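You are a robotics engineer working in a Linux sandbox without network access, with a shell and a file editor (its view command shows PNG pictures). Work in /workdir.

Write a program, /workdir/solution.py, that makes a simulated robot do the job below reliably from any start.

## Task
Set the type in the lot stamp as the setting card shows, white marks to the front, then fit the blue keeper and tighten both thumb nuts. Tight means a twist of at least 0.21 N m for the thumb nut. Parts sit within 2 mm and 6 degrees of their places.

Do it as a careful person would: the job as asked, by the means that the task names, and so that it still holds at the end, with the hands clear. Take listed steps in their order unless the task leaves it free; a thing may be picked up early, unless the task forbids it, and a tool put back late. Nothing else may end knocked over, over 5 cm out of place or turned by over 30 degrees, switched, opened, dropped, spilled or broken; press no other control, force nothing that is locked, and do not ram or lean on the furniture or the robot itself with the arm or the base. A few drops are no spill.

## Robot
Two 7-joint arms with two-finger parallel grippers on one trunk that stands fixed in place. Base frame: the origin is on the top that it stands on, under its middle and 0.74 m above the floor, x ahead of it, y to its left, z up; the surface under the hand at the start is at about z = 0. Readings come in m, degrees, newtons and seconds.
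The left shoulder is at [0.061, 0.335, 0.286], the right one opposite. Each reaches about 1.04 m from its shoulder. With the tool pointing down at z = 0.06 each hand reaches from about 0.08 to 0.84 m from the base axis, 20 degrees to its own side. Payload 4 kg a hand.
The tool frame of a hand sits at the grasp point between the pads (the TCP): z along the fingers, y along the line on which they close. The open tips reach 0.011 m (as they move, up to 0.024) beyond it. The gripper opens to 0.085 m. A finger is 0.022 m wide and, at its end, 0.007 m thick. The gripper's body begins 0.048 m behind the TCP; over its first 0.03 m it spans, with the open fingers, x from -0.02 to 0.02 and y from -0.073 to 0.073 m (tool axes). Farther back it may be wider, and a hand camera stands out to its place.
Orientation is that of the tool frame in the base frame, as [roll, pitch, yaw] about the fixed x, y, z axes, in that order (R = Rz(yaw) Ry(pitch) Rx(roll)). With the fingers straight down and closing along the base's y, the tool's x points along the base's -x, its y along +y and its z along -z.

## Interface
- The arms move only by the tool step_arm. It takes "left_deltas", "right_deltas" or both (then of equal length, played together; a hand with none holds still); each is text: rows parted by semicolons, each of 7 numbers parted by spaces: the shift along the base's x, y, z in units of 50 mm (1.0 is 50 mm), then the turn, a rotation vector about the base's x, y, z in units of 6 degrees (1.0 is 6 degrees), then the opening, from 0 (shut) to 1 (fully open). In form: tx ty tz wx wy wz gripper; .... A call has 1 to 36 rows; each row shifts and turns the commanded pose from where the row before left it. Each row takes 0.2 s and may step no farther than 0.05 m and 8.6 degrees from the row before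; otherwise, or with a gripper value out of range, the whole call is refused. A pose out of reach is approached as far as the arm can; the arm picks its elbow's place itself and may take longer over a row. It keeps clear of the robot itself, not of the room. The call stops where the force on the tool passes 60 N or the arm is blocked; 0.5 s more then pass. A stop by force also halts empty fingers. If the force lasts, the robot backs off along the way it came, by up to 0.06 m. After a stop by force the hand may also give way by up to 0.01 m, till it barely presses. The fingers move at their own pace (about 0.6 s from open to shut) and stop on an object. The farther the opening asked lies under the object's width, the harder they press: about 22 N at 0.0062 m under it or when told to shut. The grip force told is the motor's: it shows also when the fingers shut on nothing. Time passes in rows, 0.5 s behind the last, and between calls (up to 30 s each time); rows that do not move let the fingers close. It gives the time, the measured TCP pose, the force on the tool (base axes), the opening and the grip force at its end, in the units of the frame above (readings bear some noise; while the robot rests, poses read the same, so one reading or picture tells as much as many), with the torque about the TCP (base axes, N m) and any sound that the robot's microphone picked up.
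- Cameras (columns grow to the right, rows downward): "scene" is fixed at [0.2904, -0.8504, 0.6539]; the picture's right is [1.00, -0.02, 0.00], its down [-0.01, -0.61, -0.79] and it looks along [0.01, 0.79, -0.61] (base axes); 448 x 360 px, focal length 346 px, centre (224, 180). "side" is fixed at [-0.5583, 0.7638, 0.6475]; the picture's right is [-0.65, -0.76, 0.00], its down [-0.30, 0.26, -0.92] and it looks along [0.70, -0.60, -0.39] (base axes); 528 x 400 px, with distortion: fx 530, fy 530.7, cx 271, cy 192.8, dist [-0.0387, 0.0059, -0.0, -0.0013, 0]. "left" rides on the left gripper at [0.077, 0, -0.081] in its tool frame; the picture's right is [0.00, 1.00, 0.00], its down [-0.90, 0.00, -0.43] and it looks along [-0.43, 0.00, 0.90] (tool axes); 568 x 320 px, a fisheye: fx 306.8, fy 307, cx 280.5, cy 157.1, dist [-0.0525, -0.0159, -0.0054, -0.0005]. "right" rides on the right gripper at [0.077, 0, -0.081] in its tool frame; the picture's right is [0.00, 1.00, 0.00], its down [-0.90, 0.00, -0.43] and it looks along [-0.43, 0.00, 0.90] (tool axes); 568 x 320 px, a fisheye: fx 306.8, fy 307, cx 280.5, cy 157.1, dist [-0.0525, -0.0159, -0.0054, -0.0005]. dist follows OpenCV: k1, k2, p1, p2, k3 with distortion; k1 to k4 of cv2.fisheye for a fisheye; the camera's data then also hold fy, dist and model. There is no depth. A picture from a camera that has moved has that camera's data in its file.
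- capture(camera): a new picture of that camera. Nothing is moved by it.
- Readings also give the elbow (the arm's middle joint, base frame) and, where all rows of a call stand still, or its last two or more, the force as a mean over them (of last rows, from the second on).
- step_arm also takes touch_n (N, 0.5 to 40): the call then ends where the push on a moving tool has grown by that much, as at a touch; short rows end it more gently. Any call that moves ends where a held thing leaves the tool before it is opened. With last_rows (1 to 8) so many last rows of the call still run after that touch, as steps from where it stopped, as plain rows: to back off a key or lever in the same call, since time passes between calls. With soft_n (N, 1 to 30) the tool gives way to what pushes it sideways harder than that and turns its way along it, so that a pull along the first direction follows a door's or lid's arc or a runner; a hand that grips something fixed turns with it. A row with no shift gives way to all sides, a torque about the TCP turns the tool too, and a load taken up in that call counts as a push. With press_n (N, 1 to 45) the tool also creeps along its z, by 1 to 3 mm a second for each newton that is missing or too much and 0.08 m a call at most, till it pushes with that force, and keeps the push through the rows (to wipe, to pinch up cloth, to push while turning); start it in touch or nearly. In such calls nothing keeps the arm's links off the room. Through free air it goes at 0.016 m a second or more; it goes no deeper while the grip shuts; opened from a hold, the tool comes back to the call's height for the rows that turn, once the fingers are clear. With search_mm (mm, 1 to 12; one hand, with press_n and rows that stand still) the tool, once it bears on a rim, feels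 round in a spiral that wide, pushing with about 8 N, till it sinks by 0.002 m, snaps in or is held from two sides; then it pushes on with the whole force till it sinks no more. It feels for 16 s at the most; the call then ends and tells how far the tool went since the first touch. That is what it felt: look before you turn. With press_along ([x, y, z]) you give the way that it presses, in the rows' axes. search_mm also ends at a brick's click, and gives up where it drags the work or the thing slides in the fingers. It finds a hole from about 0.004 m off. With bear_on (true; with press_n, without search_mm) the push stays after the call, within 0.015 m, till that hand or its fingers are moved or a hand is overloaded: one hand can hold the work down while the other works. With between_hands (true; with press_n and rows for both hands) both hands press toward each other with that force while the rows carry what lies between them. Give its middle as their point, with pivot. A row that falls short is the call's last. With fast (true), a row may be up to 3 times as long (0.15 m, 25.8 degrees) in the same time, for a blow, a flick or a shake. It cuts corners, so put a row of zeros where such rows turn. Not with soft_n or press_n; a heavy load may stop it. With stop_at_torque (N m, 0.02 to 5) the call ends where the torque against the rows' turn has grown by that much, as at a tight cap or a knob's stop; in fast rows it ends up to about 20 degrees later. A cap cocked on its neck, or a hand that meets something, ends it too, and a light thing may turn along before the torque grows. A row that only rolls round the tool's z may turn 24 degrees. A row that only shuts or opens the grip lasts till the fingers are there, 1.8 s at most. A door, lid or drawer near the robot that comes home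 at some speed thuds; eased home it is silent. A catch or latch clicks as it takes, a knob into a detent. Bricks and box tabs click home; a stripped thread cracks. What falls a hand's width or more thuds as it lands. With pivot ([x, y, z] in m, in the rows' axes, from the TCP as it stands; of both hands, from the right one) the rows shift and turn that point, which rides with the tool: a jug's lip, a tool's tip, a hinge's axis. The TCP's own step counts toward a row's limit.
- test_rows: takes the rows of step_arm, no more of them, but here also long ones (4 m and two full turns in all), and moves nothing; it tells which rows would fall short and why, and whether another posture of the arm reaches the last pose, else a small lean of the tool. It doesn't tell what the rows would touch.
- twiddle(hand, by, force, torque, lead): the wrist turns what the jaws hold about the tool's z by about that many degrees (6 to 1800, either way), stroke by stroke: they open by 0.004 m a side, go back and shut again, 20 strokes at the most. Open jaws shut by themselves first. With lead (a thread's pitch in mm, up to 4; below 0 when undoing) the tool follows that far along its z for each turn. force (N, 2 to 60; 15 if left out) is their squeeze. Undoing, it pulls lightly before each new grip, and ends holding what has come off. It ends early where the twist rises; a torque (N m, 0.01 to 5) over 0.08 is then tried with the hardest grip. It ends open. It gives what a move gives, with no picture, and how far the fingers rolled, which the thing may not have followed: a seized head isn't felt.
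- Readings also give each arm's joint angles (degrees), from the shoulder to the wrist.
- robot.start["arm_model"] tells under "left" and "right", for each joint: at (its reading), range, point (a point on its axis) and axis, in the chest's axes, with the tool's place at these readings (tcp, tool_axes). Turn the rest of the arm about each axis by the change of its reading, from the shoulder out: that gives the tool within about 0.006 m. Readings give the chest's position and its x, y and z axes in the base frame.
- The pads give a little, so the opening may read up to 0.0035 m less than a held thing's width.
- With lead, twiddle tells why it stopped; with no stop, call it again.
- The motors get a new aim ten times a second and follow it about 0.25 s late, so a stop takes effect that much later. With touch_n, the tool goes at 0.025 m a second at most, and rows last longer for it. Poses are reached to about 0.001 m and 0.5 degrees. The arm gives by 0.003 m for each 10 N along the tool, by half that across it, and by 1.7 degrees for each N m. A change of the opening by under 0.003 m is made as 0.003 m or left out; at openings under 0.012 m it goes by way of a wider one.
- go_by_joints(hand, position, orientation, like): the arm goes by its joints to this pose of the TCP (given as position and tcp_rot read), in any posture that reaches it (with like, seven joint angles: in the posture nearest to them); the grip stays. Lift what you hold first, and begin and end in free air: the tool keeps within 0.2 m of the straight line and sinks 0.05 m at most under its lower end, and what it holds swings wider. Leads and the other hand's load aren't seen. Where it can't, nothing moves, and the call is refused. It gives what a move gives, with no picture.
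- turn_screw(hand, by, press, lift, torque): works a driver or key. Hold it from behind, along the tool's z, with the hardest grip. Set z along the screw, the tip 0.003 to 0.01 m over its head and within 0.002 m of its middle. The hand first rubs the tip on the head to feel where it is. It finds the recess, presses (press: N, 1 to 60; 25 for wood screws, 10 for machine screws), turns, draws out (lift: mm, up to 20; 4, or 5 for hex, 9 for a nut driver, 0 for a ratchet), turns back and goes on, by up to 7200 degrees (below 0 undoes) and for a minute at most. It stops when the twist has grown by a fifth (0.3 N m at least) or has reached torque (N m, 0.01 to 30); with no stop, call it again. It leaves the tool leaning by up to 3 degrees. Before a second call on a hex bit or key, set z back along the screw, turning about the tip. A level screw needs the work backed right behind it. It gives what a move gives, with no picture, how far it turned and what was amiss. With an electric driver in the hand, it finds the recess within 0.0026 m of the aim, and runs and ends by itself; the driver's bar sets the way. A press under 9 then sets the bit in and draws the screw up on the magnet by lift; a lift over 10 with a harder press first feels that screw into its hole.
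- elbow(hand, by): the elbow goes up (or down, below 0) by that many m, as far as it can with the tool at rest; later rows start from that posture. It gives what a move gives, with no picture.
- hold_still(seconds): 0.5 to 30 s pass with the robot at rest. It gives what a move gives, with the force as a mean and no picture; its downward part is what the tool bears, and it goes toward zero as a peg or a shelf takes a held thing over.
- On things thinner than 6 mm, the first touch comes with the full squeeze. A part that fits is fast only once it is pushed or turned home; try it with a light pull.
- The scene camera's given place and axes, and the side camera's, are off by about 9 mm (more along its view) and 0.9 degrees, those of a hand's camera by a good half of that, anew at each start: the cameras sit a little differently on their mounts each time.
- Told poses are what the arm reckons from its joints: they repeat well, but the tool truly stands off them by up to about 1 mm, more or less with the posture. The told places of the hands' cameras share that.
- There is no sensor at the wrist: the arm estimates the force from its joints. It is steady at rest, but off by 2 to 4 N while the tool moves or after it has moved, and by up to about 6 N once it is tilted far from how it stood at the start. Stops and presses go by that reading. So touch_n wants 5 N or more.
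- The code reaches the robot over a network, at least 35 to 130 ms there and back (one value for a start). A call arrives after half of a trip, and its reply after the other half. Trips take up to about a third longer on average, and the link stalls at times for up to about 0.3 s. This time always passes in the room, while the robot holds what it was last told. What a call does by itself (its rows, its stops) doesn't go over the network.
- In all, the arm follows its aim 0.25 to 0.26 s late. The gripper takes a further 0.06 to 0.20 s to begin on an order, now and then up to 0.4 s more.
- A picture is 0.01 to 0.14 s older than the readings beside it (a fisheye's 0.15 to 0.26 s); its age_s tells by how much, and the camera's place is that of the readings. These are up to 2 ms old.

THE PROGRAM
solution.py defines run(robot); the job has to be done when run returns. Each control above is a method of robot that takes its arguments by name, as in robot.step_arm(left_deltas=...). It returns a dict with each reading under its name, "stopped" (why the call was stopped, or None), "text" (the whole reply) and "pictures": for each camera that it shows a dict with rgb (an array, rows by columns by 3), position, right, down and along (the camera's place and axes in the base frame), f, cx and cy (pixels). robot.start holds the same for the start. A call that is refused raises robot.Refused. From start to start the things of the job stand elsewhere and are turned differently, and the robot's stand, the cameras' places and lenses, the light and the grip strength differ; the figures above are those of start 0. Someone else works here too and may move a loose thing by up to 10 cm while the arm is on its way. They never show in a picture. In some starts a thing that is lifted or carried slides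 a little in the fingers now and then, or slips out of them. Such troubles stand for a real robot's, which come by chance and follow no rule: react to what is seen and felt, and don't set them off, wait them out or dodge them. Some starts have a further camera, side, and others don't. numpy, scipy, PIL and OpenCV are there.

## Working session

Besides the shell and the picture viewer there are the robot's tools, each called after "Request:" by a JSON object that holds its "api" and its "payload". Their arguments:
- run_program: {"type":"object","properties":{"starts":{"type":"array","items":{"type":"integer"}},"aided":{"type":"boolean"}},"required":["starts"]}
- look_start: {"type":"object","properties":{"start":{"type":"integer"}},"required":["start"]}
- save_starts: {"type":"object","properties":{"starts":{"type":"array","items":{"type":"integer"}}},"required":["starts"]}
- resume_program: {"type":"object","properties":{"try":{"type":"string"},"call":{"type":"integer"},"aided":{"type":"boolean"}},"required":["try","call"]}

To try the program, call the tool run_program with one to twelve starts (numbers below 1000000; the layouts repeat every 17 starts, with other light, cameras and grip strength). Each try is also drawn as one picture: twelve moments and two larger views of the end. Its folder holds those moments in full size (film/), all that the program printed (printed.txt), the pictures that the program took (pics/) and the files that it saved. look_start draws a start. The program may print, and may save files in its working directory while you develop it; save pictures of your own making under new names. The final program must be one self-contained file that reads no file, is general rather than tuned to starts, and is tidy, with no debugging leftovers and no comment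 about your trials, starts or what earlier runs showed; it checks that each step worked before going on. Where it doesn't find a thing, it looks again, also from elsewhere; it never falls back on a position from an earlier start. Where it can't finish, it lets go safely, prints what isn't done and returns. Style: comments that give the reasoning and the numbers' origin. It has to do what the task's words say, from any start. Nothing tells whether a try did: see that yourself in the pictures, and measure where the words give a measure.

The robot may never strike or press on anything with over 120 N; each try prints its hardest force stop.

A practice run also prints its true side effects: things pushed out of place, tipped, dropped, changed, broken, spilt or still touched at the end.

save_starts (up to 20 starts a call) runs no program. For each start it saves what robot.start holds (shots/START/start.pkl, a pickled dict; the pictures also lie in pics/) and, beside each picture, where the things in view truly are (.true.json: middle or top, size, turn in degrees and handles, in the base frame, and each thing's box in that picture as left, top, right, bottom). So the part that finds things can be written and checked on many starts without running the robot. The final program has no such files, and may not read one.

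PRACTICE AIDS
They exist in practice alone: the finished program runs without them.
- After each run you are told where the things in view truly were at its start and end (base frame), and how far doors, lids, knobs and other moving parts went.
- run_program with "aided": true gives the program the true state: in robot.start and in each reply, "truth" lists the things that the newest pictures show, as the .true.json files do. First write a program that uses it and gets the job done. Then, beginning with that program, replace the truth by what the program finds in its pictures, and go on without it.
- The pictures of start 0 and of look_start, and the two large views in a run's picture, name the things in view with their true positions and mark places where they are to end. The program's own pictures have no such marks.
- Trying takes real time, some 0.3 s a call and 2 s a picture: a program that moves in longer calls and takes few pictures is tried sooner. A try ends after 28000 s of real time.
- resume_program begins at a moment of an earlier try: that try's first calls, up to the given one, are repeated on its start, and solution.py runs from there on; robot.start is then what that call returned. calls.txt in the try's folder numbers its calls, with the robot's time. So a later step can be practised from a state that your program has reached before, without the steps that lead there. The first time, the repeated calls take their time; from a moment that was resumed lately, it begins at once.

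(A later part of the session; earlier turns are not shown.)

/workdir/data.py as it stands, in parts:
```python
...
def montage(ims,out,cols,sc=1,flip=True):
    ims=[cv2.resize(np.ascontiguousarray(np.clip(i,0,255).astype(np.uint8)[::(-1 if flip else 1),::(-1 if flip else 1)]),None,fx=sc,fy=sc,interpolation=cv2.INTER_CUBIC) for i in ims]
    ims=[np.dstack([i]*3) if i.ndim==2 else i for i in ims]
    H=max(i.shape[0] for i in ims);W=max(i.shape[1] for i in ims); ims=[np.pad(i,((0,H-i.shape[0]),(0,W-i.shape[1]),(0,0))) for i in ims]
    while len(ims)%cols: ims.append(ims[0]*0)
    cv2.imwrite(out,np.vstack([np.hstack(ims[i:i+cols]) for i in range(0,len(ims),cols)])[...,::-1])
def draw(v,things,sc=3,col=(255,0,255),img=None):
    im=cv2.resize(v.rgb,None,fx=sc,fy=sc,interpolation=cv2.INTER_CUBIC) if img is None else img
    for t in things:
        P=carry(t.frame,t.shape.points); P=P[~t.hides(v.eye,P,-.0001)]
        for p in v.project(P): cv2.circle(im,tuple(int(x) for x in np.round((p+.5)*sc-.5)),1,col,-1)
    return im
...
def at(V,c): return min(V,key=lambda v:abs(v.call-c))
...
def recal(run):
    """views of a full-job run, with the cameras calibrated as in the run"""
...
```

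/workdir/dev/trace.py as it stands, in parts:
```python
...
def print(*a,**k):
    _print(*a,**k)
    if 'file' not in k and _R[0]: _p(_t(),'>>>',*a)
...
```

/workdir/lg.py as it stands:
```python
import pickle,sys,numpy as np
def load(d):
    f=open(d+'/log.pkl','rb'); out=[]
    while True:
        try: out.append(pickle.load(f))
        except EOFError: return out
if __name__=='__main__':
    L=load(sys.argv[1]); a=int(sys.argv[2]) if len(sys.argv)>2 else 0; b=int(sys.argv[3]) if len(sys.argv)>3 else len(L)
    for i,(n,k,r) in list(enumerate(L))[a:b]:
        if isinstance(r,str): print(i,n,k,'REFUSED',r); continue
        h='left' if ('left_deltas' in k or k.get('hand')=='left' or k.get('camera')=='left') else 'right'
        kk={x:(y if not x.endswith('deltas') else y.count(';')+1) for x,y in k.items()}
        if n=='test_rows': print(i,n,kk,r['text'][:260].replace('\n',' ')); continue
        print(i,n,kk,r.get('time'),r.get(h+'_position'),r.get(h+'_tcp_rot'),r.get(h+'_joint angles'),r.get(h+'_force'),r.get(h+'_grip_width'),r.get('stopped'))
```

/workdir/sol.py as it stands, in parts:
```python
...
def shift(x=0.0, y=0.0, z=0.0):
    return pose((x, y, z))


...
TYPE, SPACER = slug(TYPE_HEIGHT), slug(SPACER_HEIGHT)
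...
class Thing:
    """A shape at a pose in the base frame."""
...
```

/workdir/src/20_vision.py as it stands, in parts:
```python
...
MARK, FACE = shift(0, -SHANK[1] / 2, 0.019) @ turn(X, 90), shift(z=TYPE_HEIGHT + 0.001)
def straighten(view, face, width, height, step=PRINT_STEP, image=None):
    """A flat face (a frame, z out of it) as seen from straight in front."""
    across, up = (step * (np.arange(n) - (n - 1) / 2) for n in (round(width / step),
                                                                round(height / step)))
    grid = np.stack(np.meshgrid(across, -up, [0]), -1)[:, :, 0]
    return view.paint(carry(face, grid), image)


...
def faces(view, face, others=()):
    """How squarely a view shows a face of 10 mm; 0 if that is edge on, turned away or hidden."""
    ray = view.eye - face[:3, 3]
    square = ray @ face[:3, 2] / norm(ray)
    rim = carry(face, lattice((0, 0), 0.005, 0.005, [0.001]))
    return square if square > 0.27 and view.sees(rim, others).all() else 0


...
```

```bash
cd /workdir && for r in runs/043*; do echo == $r; grep -E "scores|raw1|survey|look_at|find_front|confirm|TROUBLE|calibrate|find_keeper" $r/trace.txt | head -24| cut -c1-170; done
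```

```text
== runs/043_start18
  77.0 #48 calibrate left n=4 sup 0.99 [ 3.2 -2.5 -0.7]
 121.0 #69 calibrate right n=8 sup 0.93 [-1.5  6.8 -1.1]
 128.5 #73 find_keeper (-46.9 -183.3 0.1|162.2 0.0)
 156.3 #86 call TROUBLE go_by_joints was refused: it found no way there; nothing moved
 183.7 #98 look_at_front left 0.60
 183.7 #98 confirm True (-383.4 -79.8 8.1|-1.3 0.0) sup 0.78 0.70 0.76 0.85 like 0.91
 201.1 #108 raw1 [0.92 0.85 0.81]
 201.1 #108 scores [0.92 0.94 0.9  0.89 0.9  0.82 0.69 0.88 0.97 0.94] margins [0.07 0.27 0.18 0.18 0.12 0.09 0.03 0.2  0.22 0.11]
 211.0 #114 raw1 [0.92 0.85 0.81]
 211.0 #114 scores [0.92 0.94 0.9  0.89 0.9  0.82 0.69 0.88 0.97 0.94] margins [0.07 0.27 0.18 0.18 0.12 0.09 0.03 0.2  0.22 0.11]
 222.6 #119 raw1 [0.92 0.85 0.81]
 222.6 #119 scores [0.92 0.94 0.9  0.89 0.9  0.82 0.69 0.88 0.97 0.94] margins [0.07 0.27 0.18 0.18 0.12 0.09 0.03 0.2  0.22 0.11]
 280.3 #149 raw1 [0.92 0.85 0.81]
 280.3 #149 scores [0.92 0.94 0.9  0.89 0.9  0.82 0.69 0.88 0.97 0.94] margins [0.07 0.27 0.18 0.18 0.12 0.09 0.03 0.2  0.22 0.11]
 312.8 #166 raw1 [0.92 0.85 0.81]
 312.8 #166 scores [0.92 0.94 0.9  0.89 0.9  0.82 0.69 0.88 0.97 0.94] margins [0.07 0.27 0.18 0.18 0.12 0.09 0.03 0.2  0.22 0.11]
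 325.9 #171 raw1 [0.92 0.85 0.81]
 325.9 #171 scores [0.92 0.94 0.9  0.89 0.9  0.82 0.69 0.88 0.97 0.94] margins [0.07 0.27 0.18 0.18 0.12 0.09 0.03 0.2  0.22 0.11]
 331.9 #175 raw1 [0.92 0.85 0.81]
 331.9 #175 scores [0.92 0.94 0.9  0.89 0.9  0.82 0.69 0.88 0.97 0.94] margins [0.07 0.27 0.18 0.18 0.12 0.09 0.03 0.2  0.22 0.11]
 337.9 #179 raw1 [0.92 0.85 0.81]
 337.9 #179 scores [0.92 0.94 0.9  0.89 0.9  0.82 0.69 0.88 0.97 0.94] margins [0.07 0.27 0.18 0.18 0.12 0.09 0.03 0.2  0.22 0.11]
 347.7 #185 raw1 [0.92 0.85 0.81]
 347.7 #185 scores [0.92 0.94 0.9  0.89 0.9  0.82 0.69 0.88 0.97 0.94] margins [0.07 0.27 0.18 0.18 0.12 0.09 0.03 0.2  0.22 0.11]
== runs/043_start21
  70.7 #51 calibrate left n=4 sup 0.96 [1.5 2.1 1.4]
 102.8 #70 calibrate right n=8 sup 0.90 [ 0.1 -3.4 -5.5]
 116.7 #75 find_keeper (106.3 -197.8 0.0|-170.0 0.0)
 149.3 #95 look_at_front left 0.59
 149.3 #95 confirm True (-384.1 -80.3 8.0|-1.1 0.0) sup 0.84 0.71 0.72 0.80 like 0.93
 165.8 #104 raw1 [0.92 0.85 0.81]
 165.8 #104 scores [0.92 0.94 0.89 0.87 0.87 0.83 0.74 0.89 0.96 0.94] margins [0.07 0.25 0.18 0.13 0.1  0.08 0.11 0.22 0.22 0.09]
 235.7 #140 survey 1KRG_3452_7P
```

```bash
cd /workdir && cat > t55.py <<'E'
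from data import *
ims=[];big=[]
for run,c in(('043_start18',98),('043_start21',95)):
    room,V,F=recal(run); v=at(V,c); T=[Thing(TYPE,F@shift(-.384+.042*i,-.08,.008)) for i in range(5)]
    big.append(draw(v,T,2)); print([(round(faces(v,t.frame@MARK),2),round(norm(v.eye-t.middle),2)) for t in T])
    big.append(np.hstack([cv2.resize(np.clip(2*straighten(v,t.frame@MARK,.018,.020),0,255),None,fx=3,fy=3) for t in T])[::-1,::-1])
    recal.cache_clear()
montage(big,'m.png',2,.8)
E
python3 t55.py
```

```text
[(np.float64(0.59), np.float64(0.25)), (np.float64(0.54), np.float64(0.28)), (np.float64(0.49), np.float64(0.3)), (np.float64(0.44), np.float64(0.34)), (np.float64(0.4), np.float64(0.37))]
[(np.float64(0.59), np.float64(0.25)), (np.float64(0.54), np.float64(0.27)), (np.float64(0.48), np.float64(0.3)), (np.float64(0.44), np.float64(0.33)), (np.float64(0.4), np.float64(0.37))]
```

View /workdir/m.png

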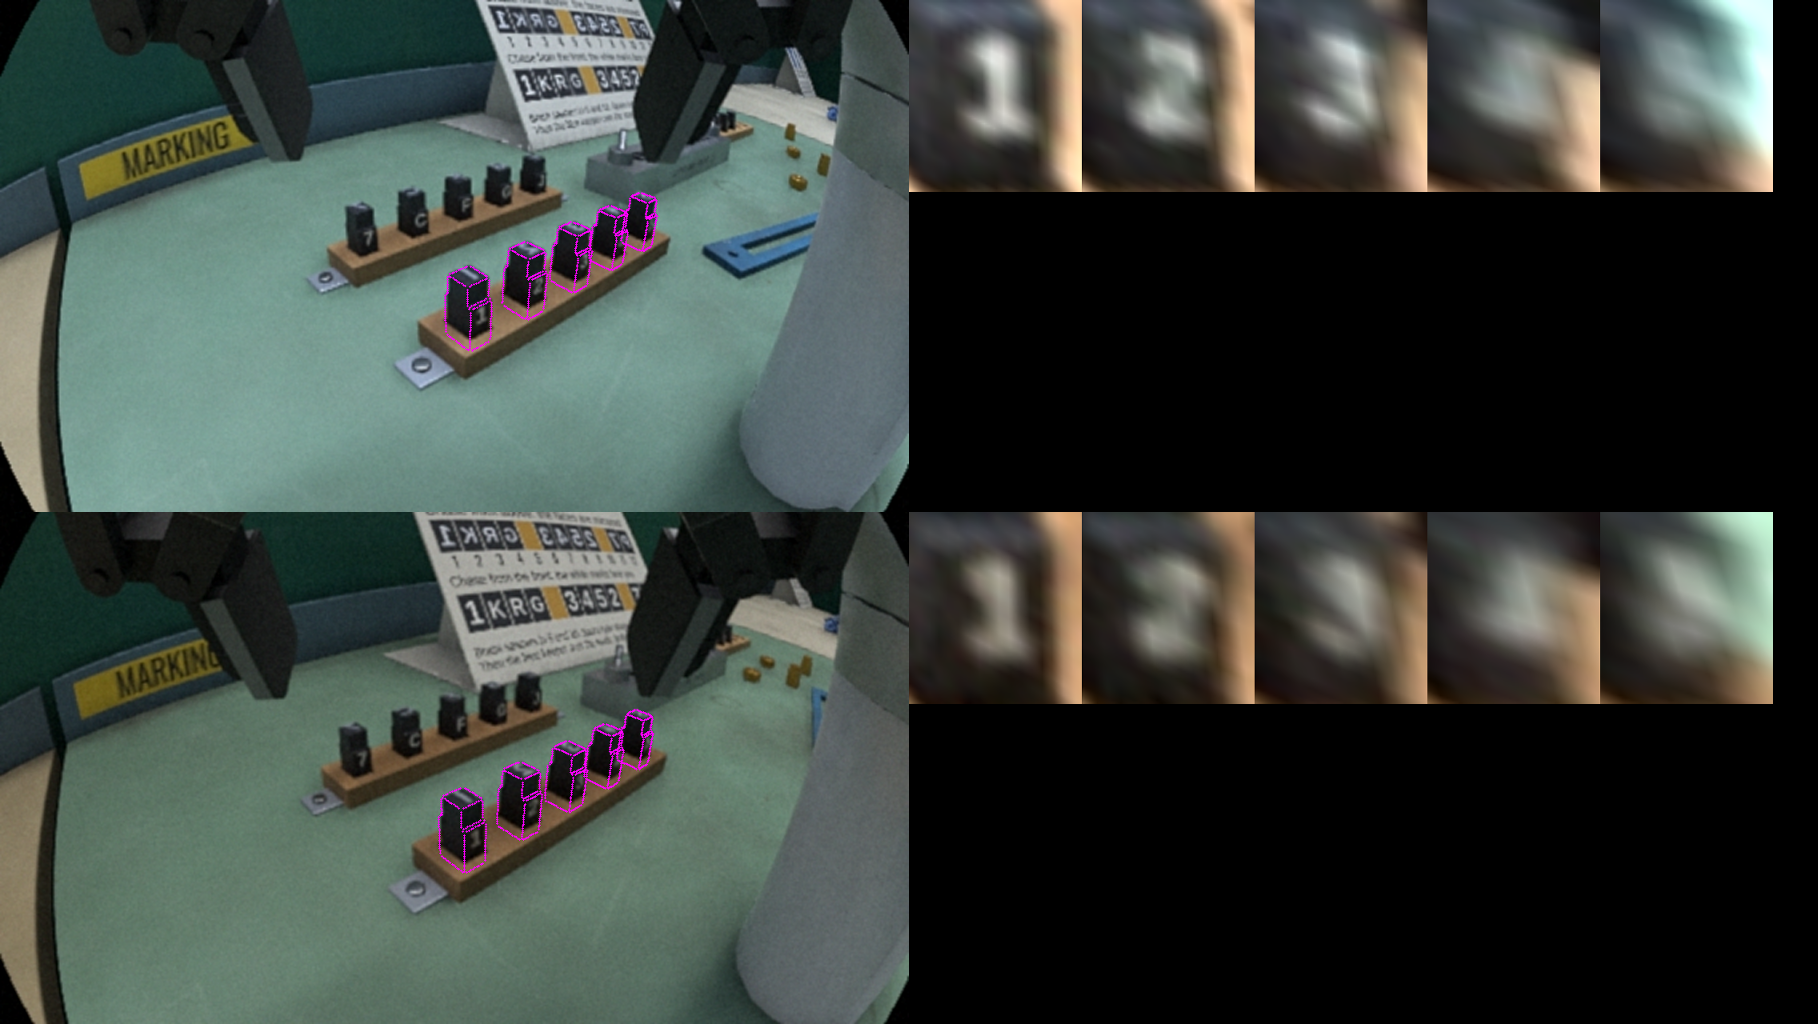

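```bash
cd /workdir; ls; wc -l src/*.py
```

```text
build.sh
cases.py
d1.txt
d2.txt
data.py
dev
drops.py
dry.py
dump.py
dump2.py
e.py
ed.py
fitchase.py
geo.py
gl
glyphs.pkl
he_left0.npy
kin.py
lay.py
lg.py
lg2.py
lg3.py
lib0.py
m.png
m1.py
m2.png
m2.py
mkgl.py
mkset.py
mock.py
pics
replay.py
runs
sets
shots
show.py
sm.sh
sol.py
sol_keep.py
solution.py
src
src_bak1
src_bak2
src_bak3
src_bak4
start0
t1.py
t10.py
t11.py
t12.py
t13.py
t14.py
t15.py
t16.py
t17.py
t18.py
t19.py
t2.py
t20.py
t21.py
t22.py
t23.py
t24.py
t25.py
t26.py
t27.py
t28.py
t29.py
t3.py
t30.py
t31.py
t32.py
t33.py
t34.py
t35.py
t36.py
t37.py
t38.py
t39.py
t4.py
t40.py
t41.py
t42.py
t43.py
t44.py
t45.py
t46.py
t47.py
t48.py
t49.py
t5.py
t50.py
t51.py
t52.py
t53.py
t54.py
t55.py
t6.py
t7.py
t8.py
t9.py
tr.py
    16 src/00_head.py
   348 src/10_geometry.py
   562 src/20_vision.py
   383 src/30_arm.py
    87 src/40_room.py
   348 src/50_survey.py
   219 src/60_grasp.py
   478 src/70_job.py
  2441 total
```

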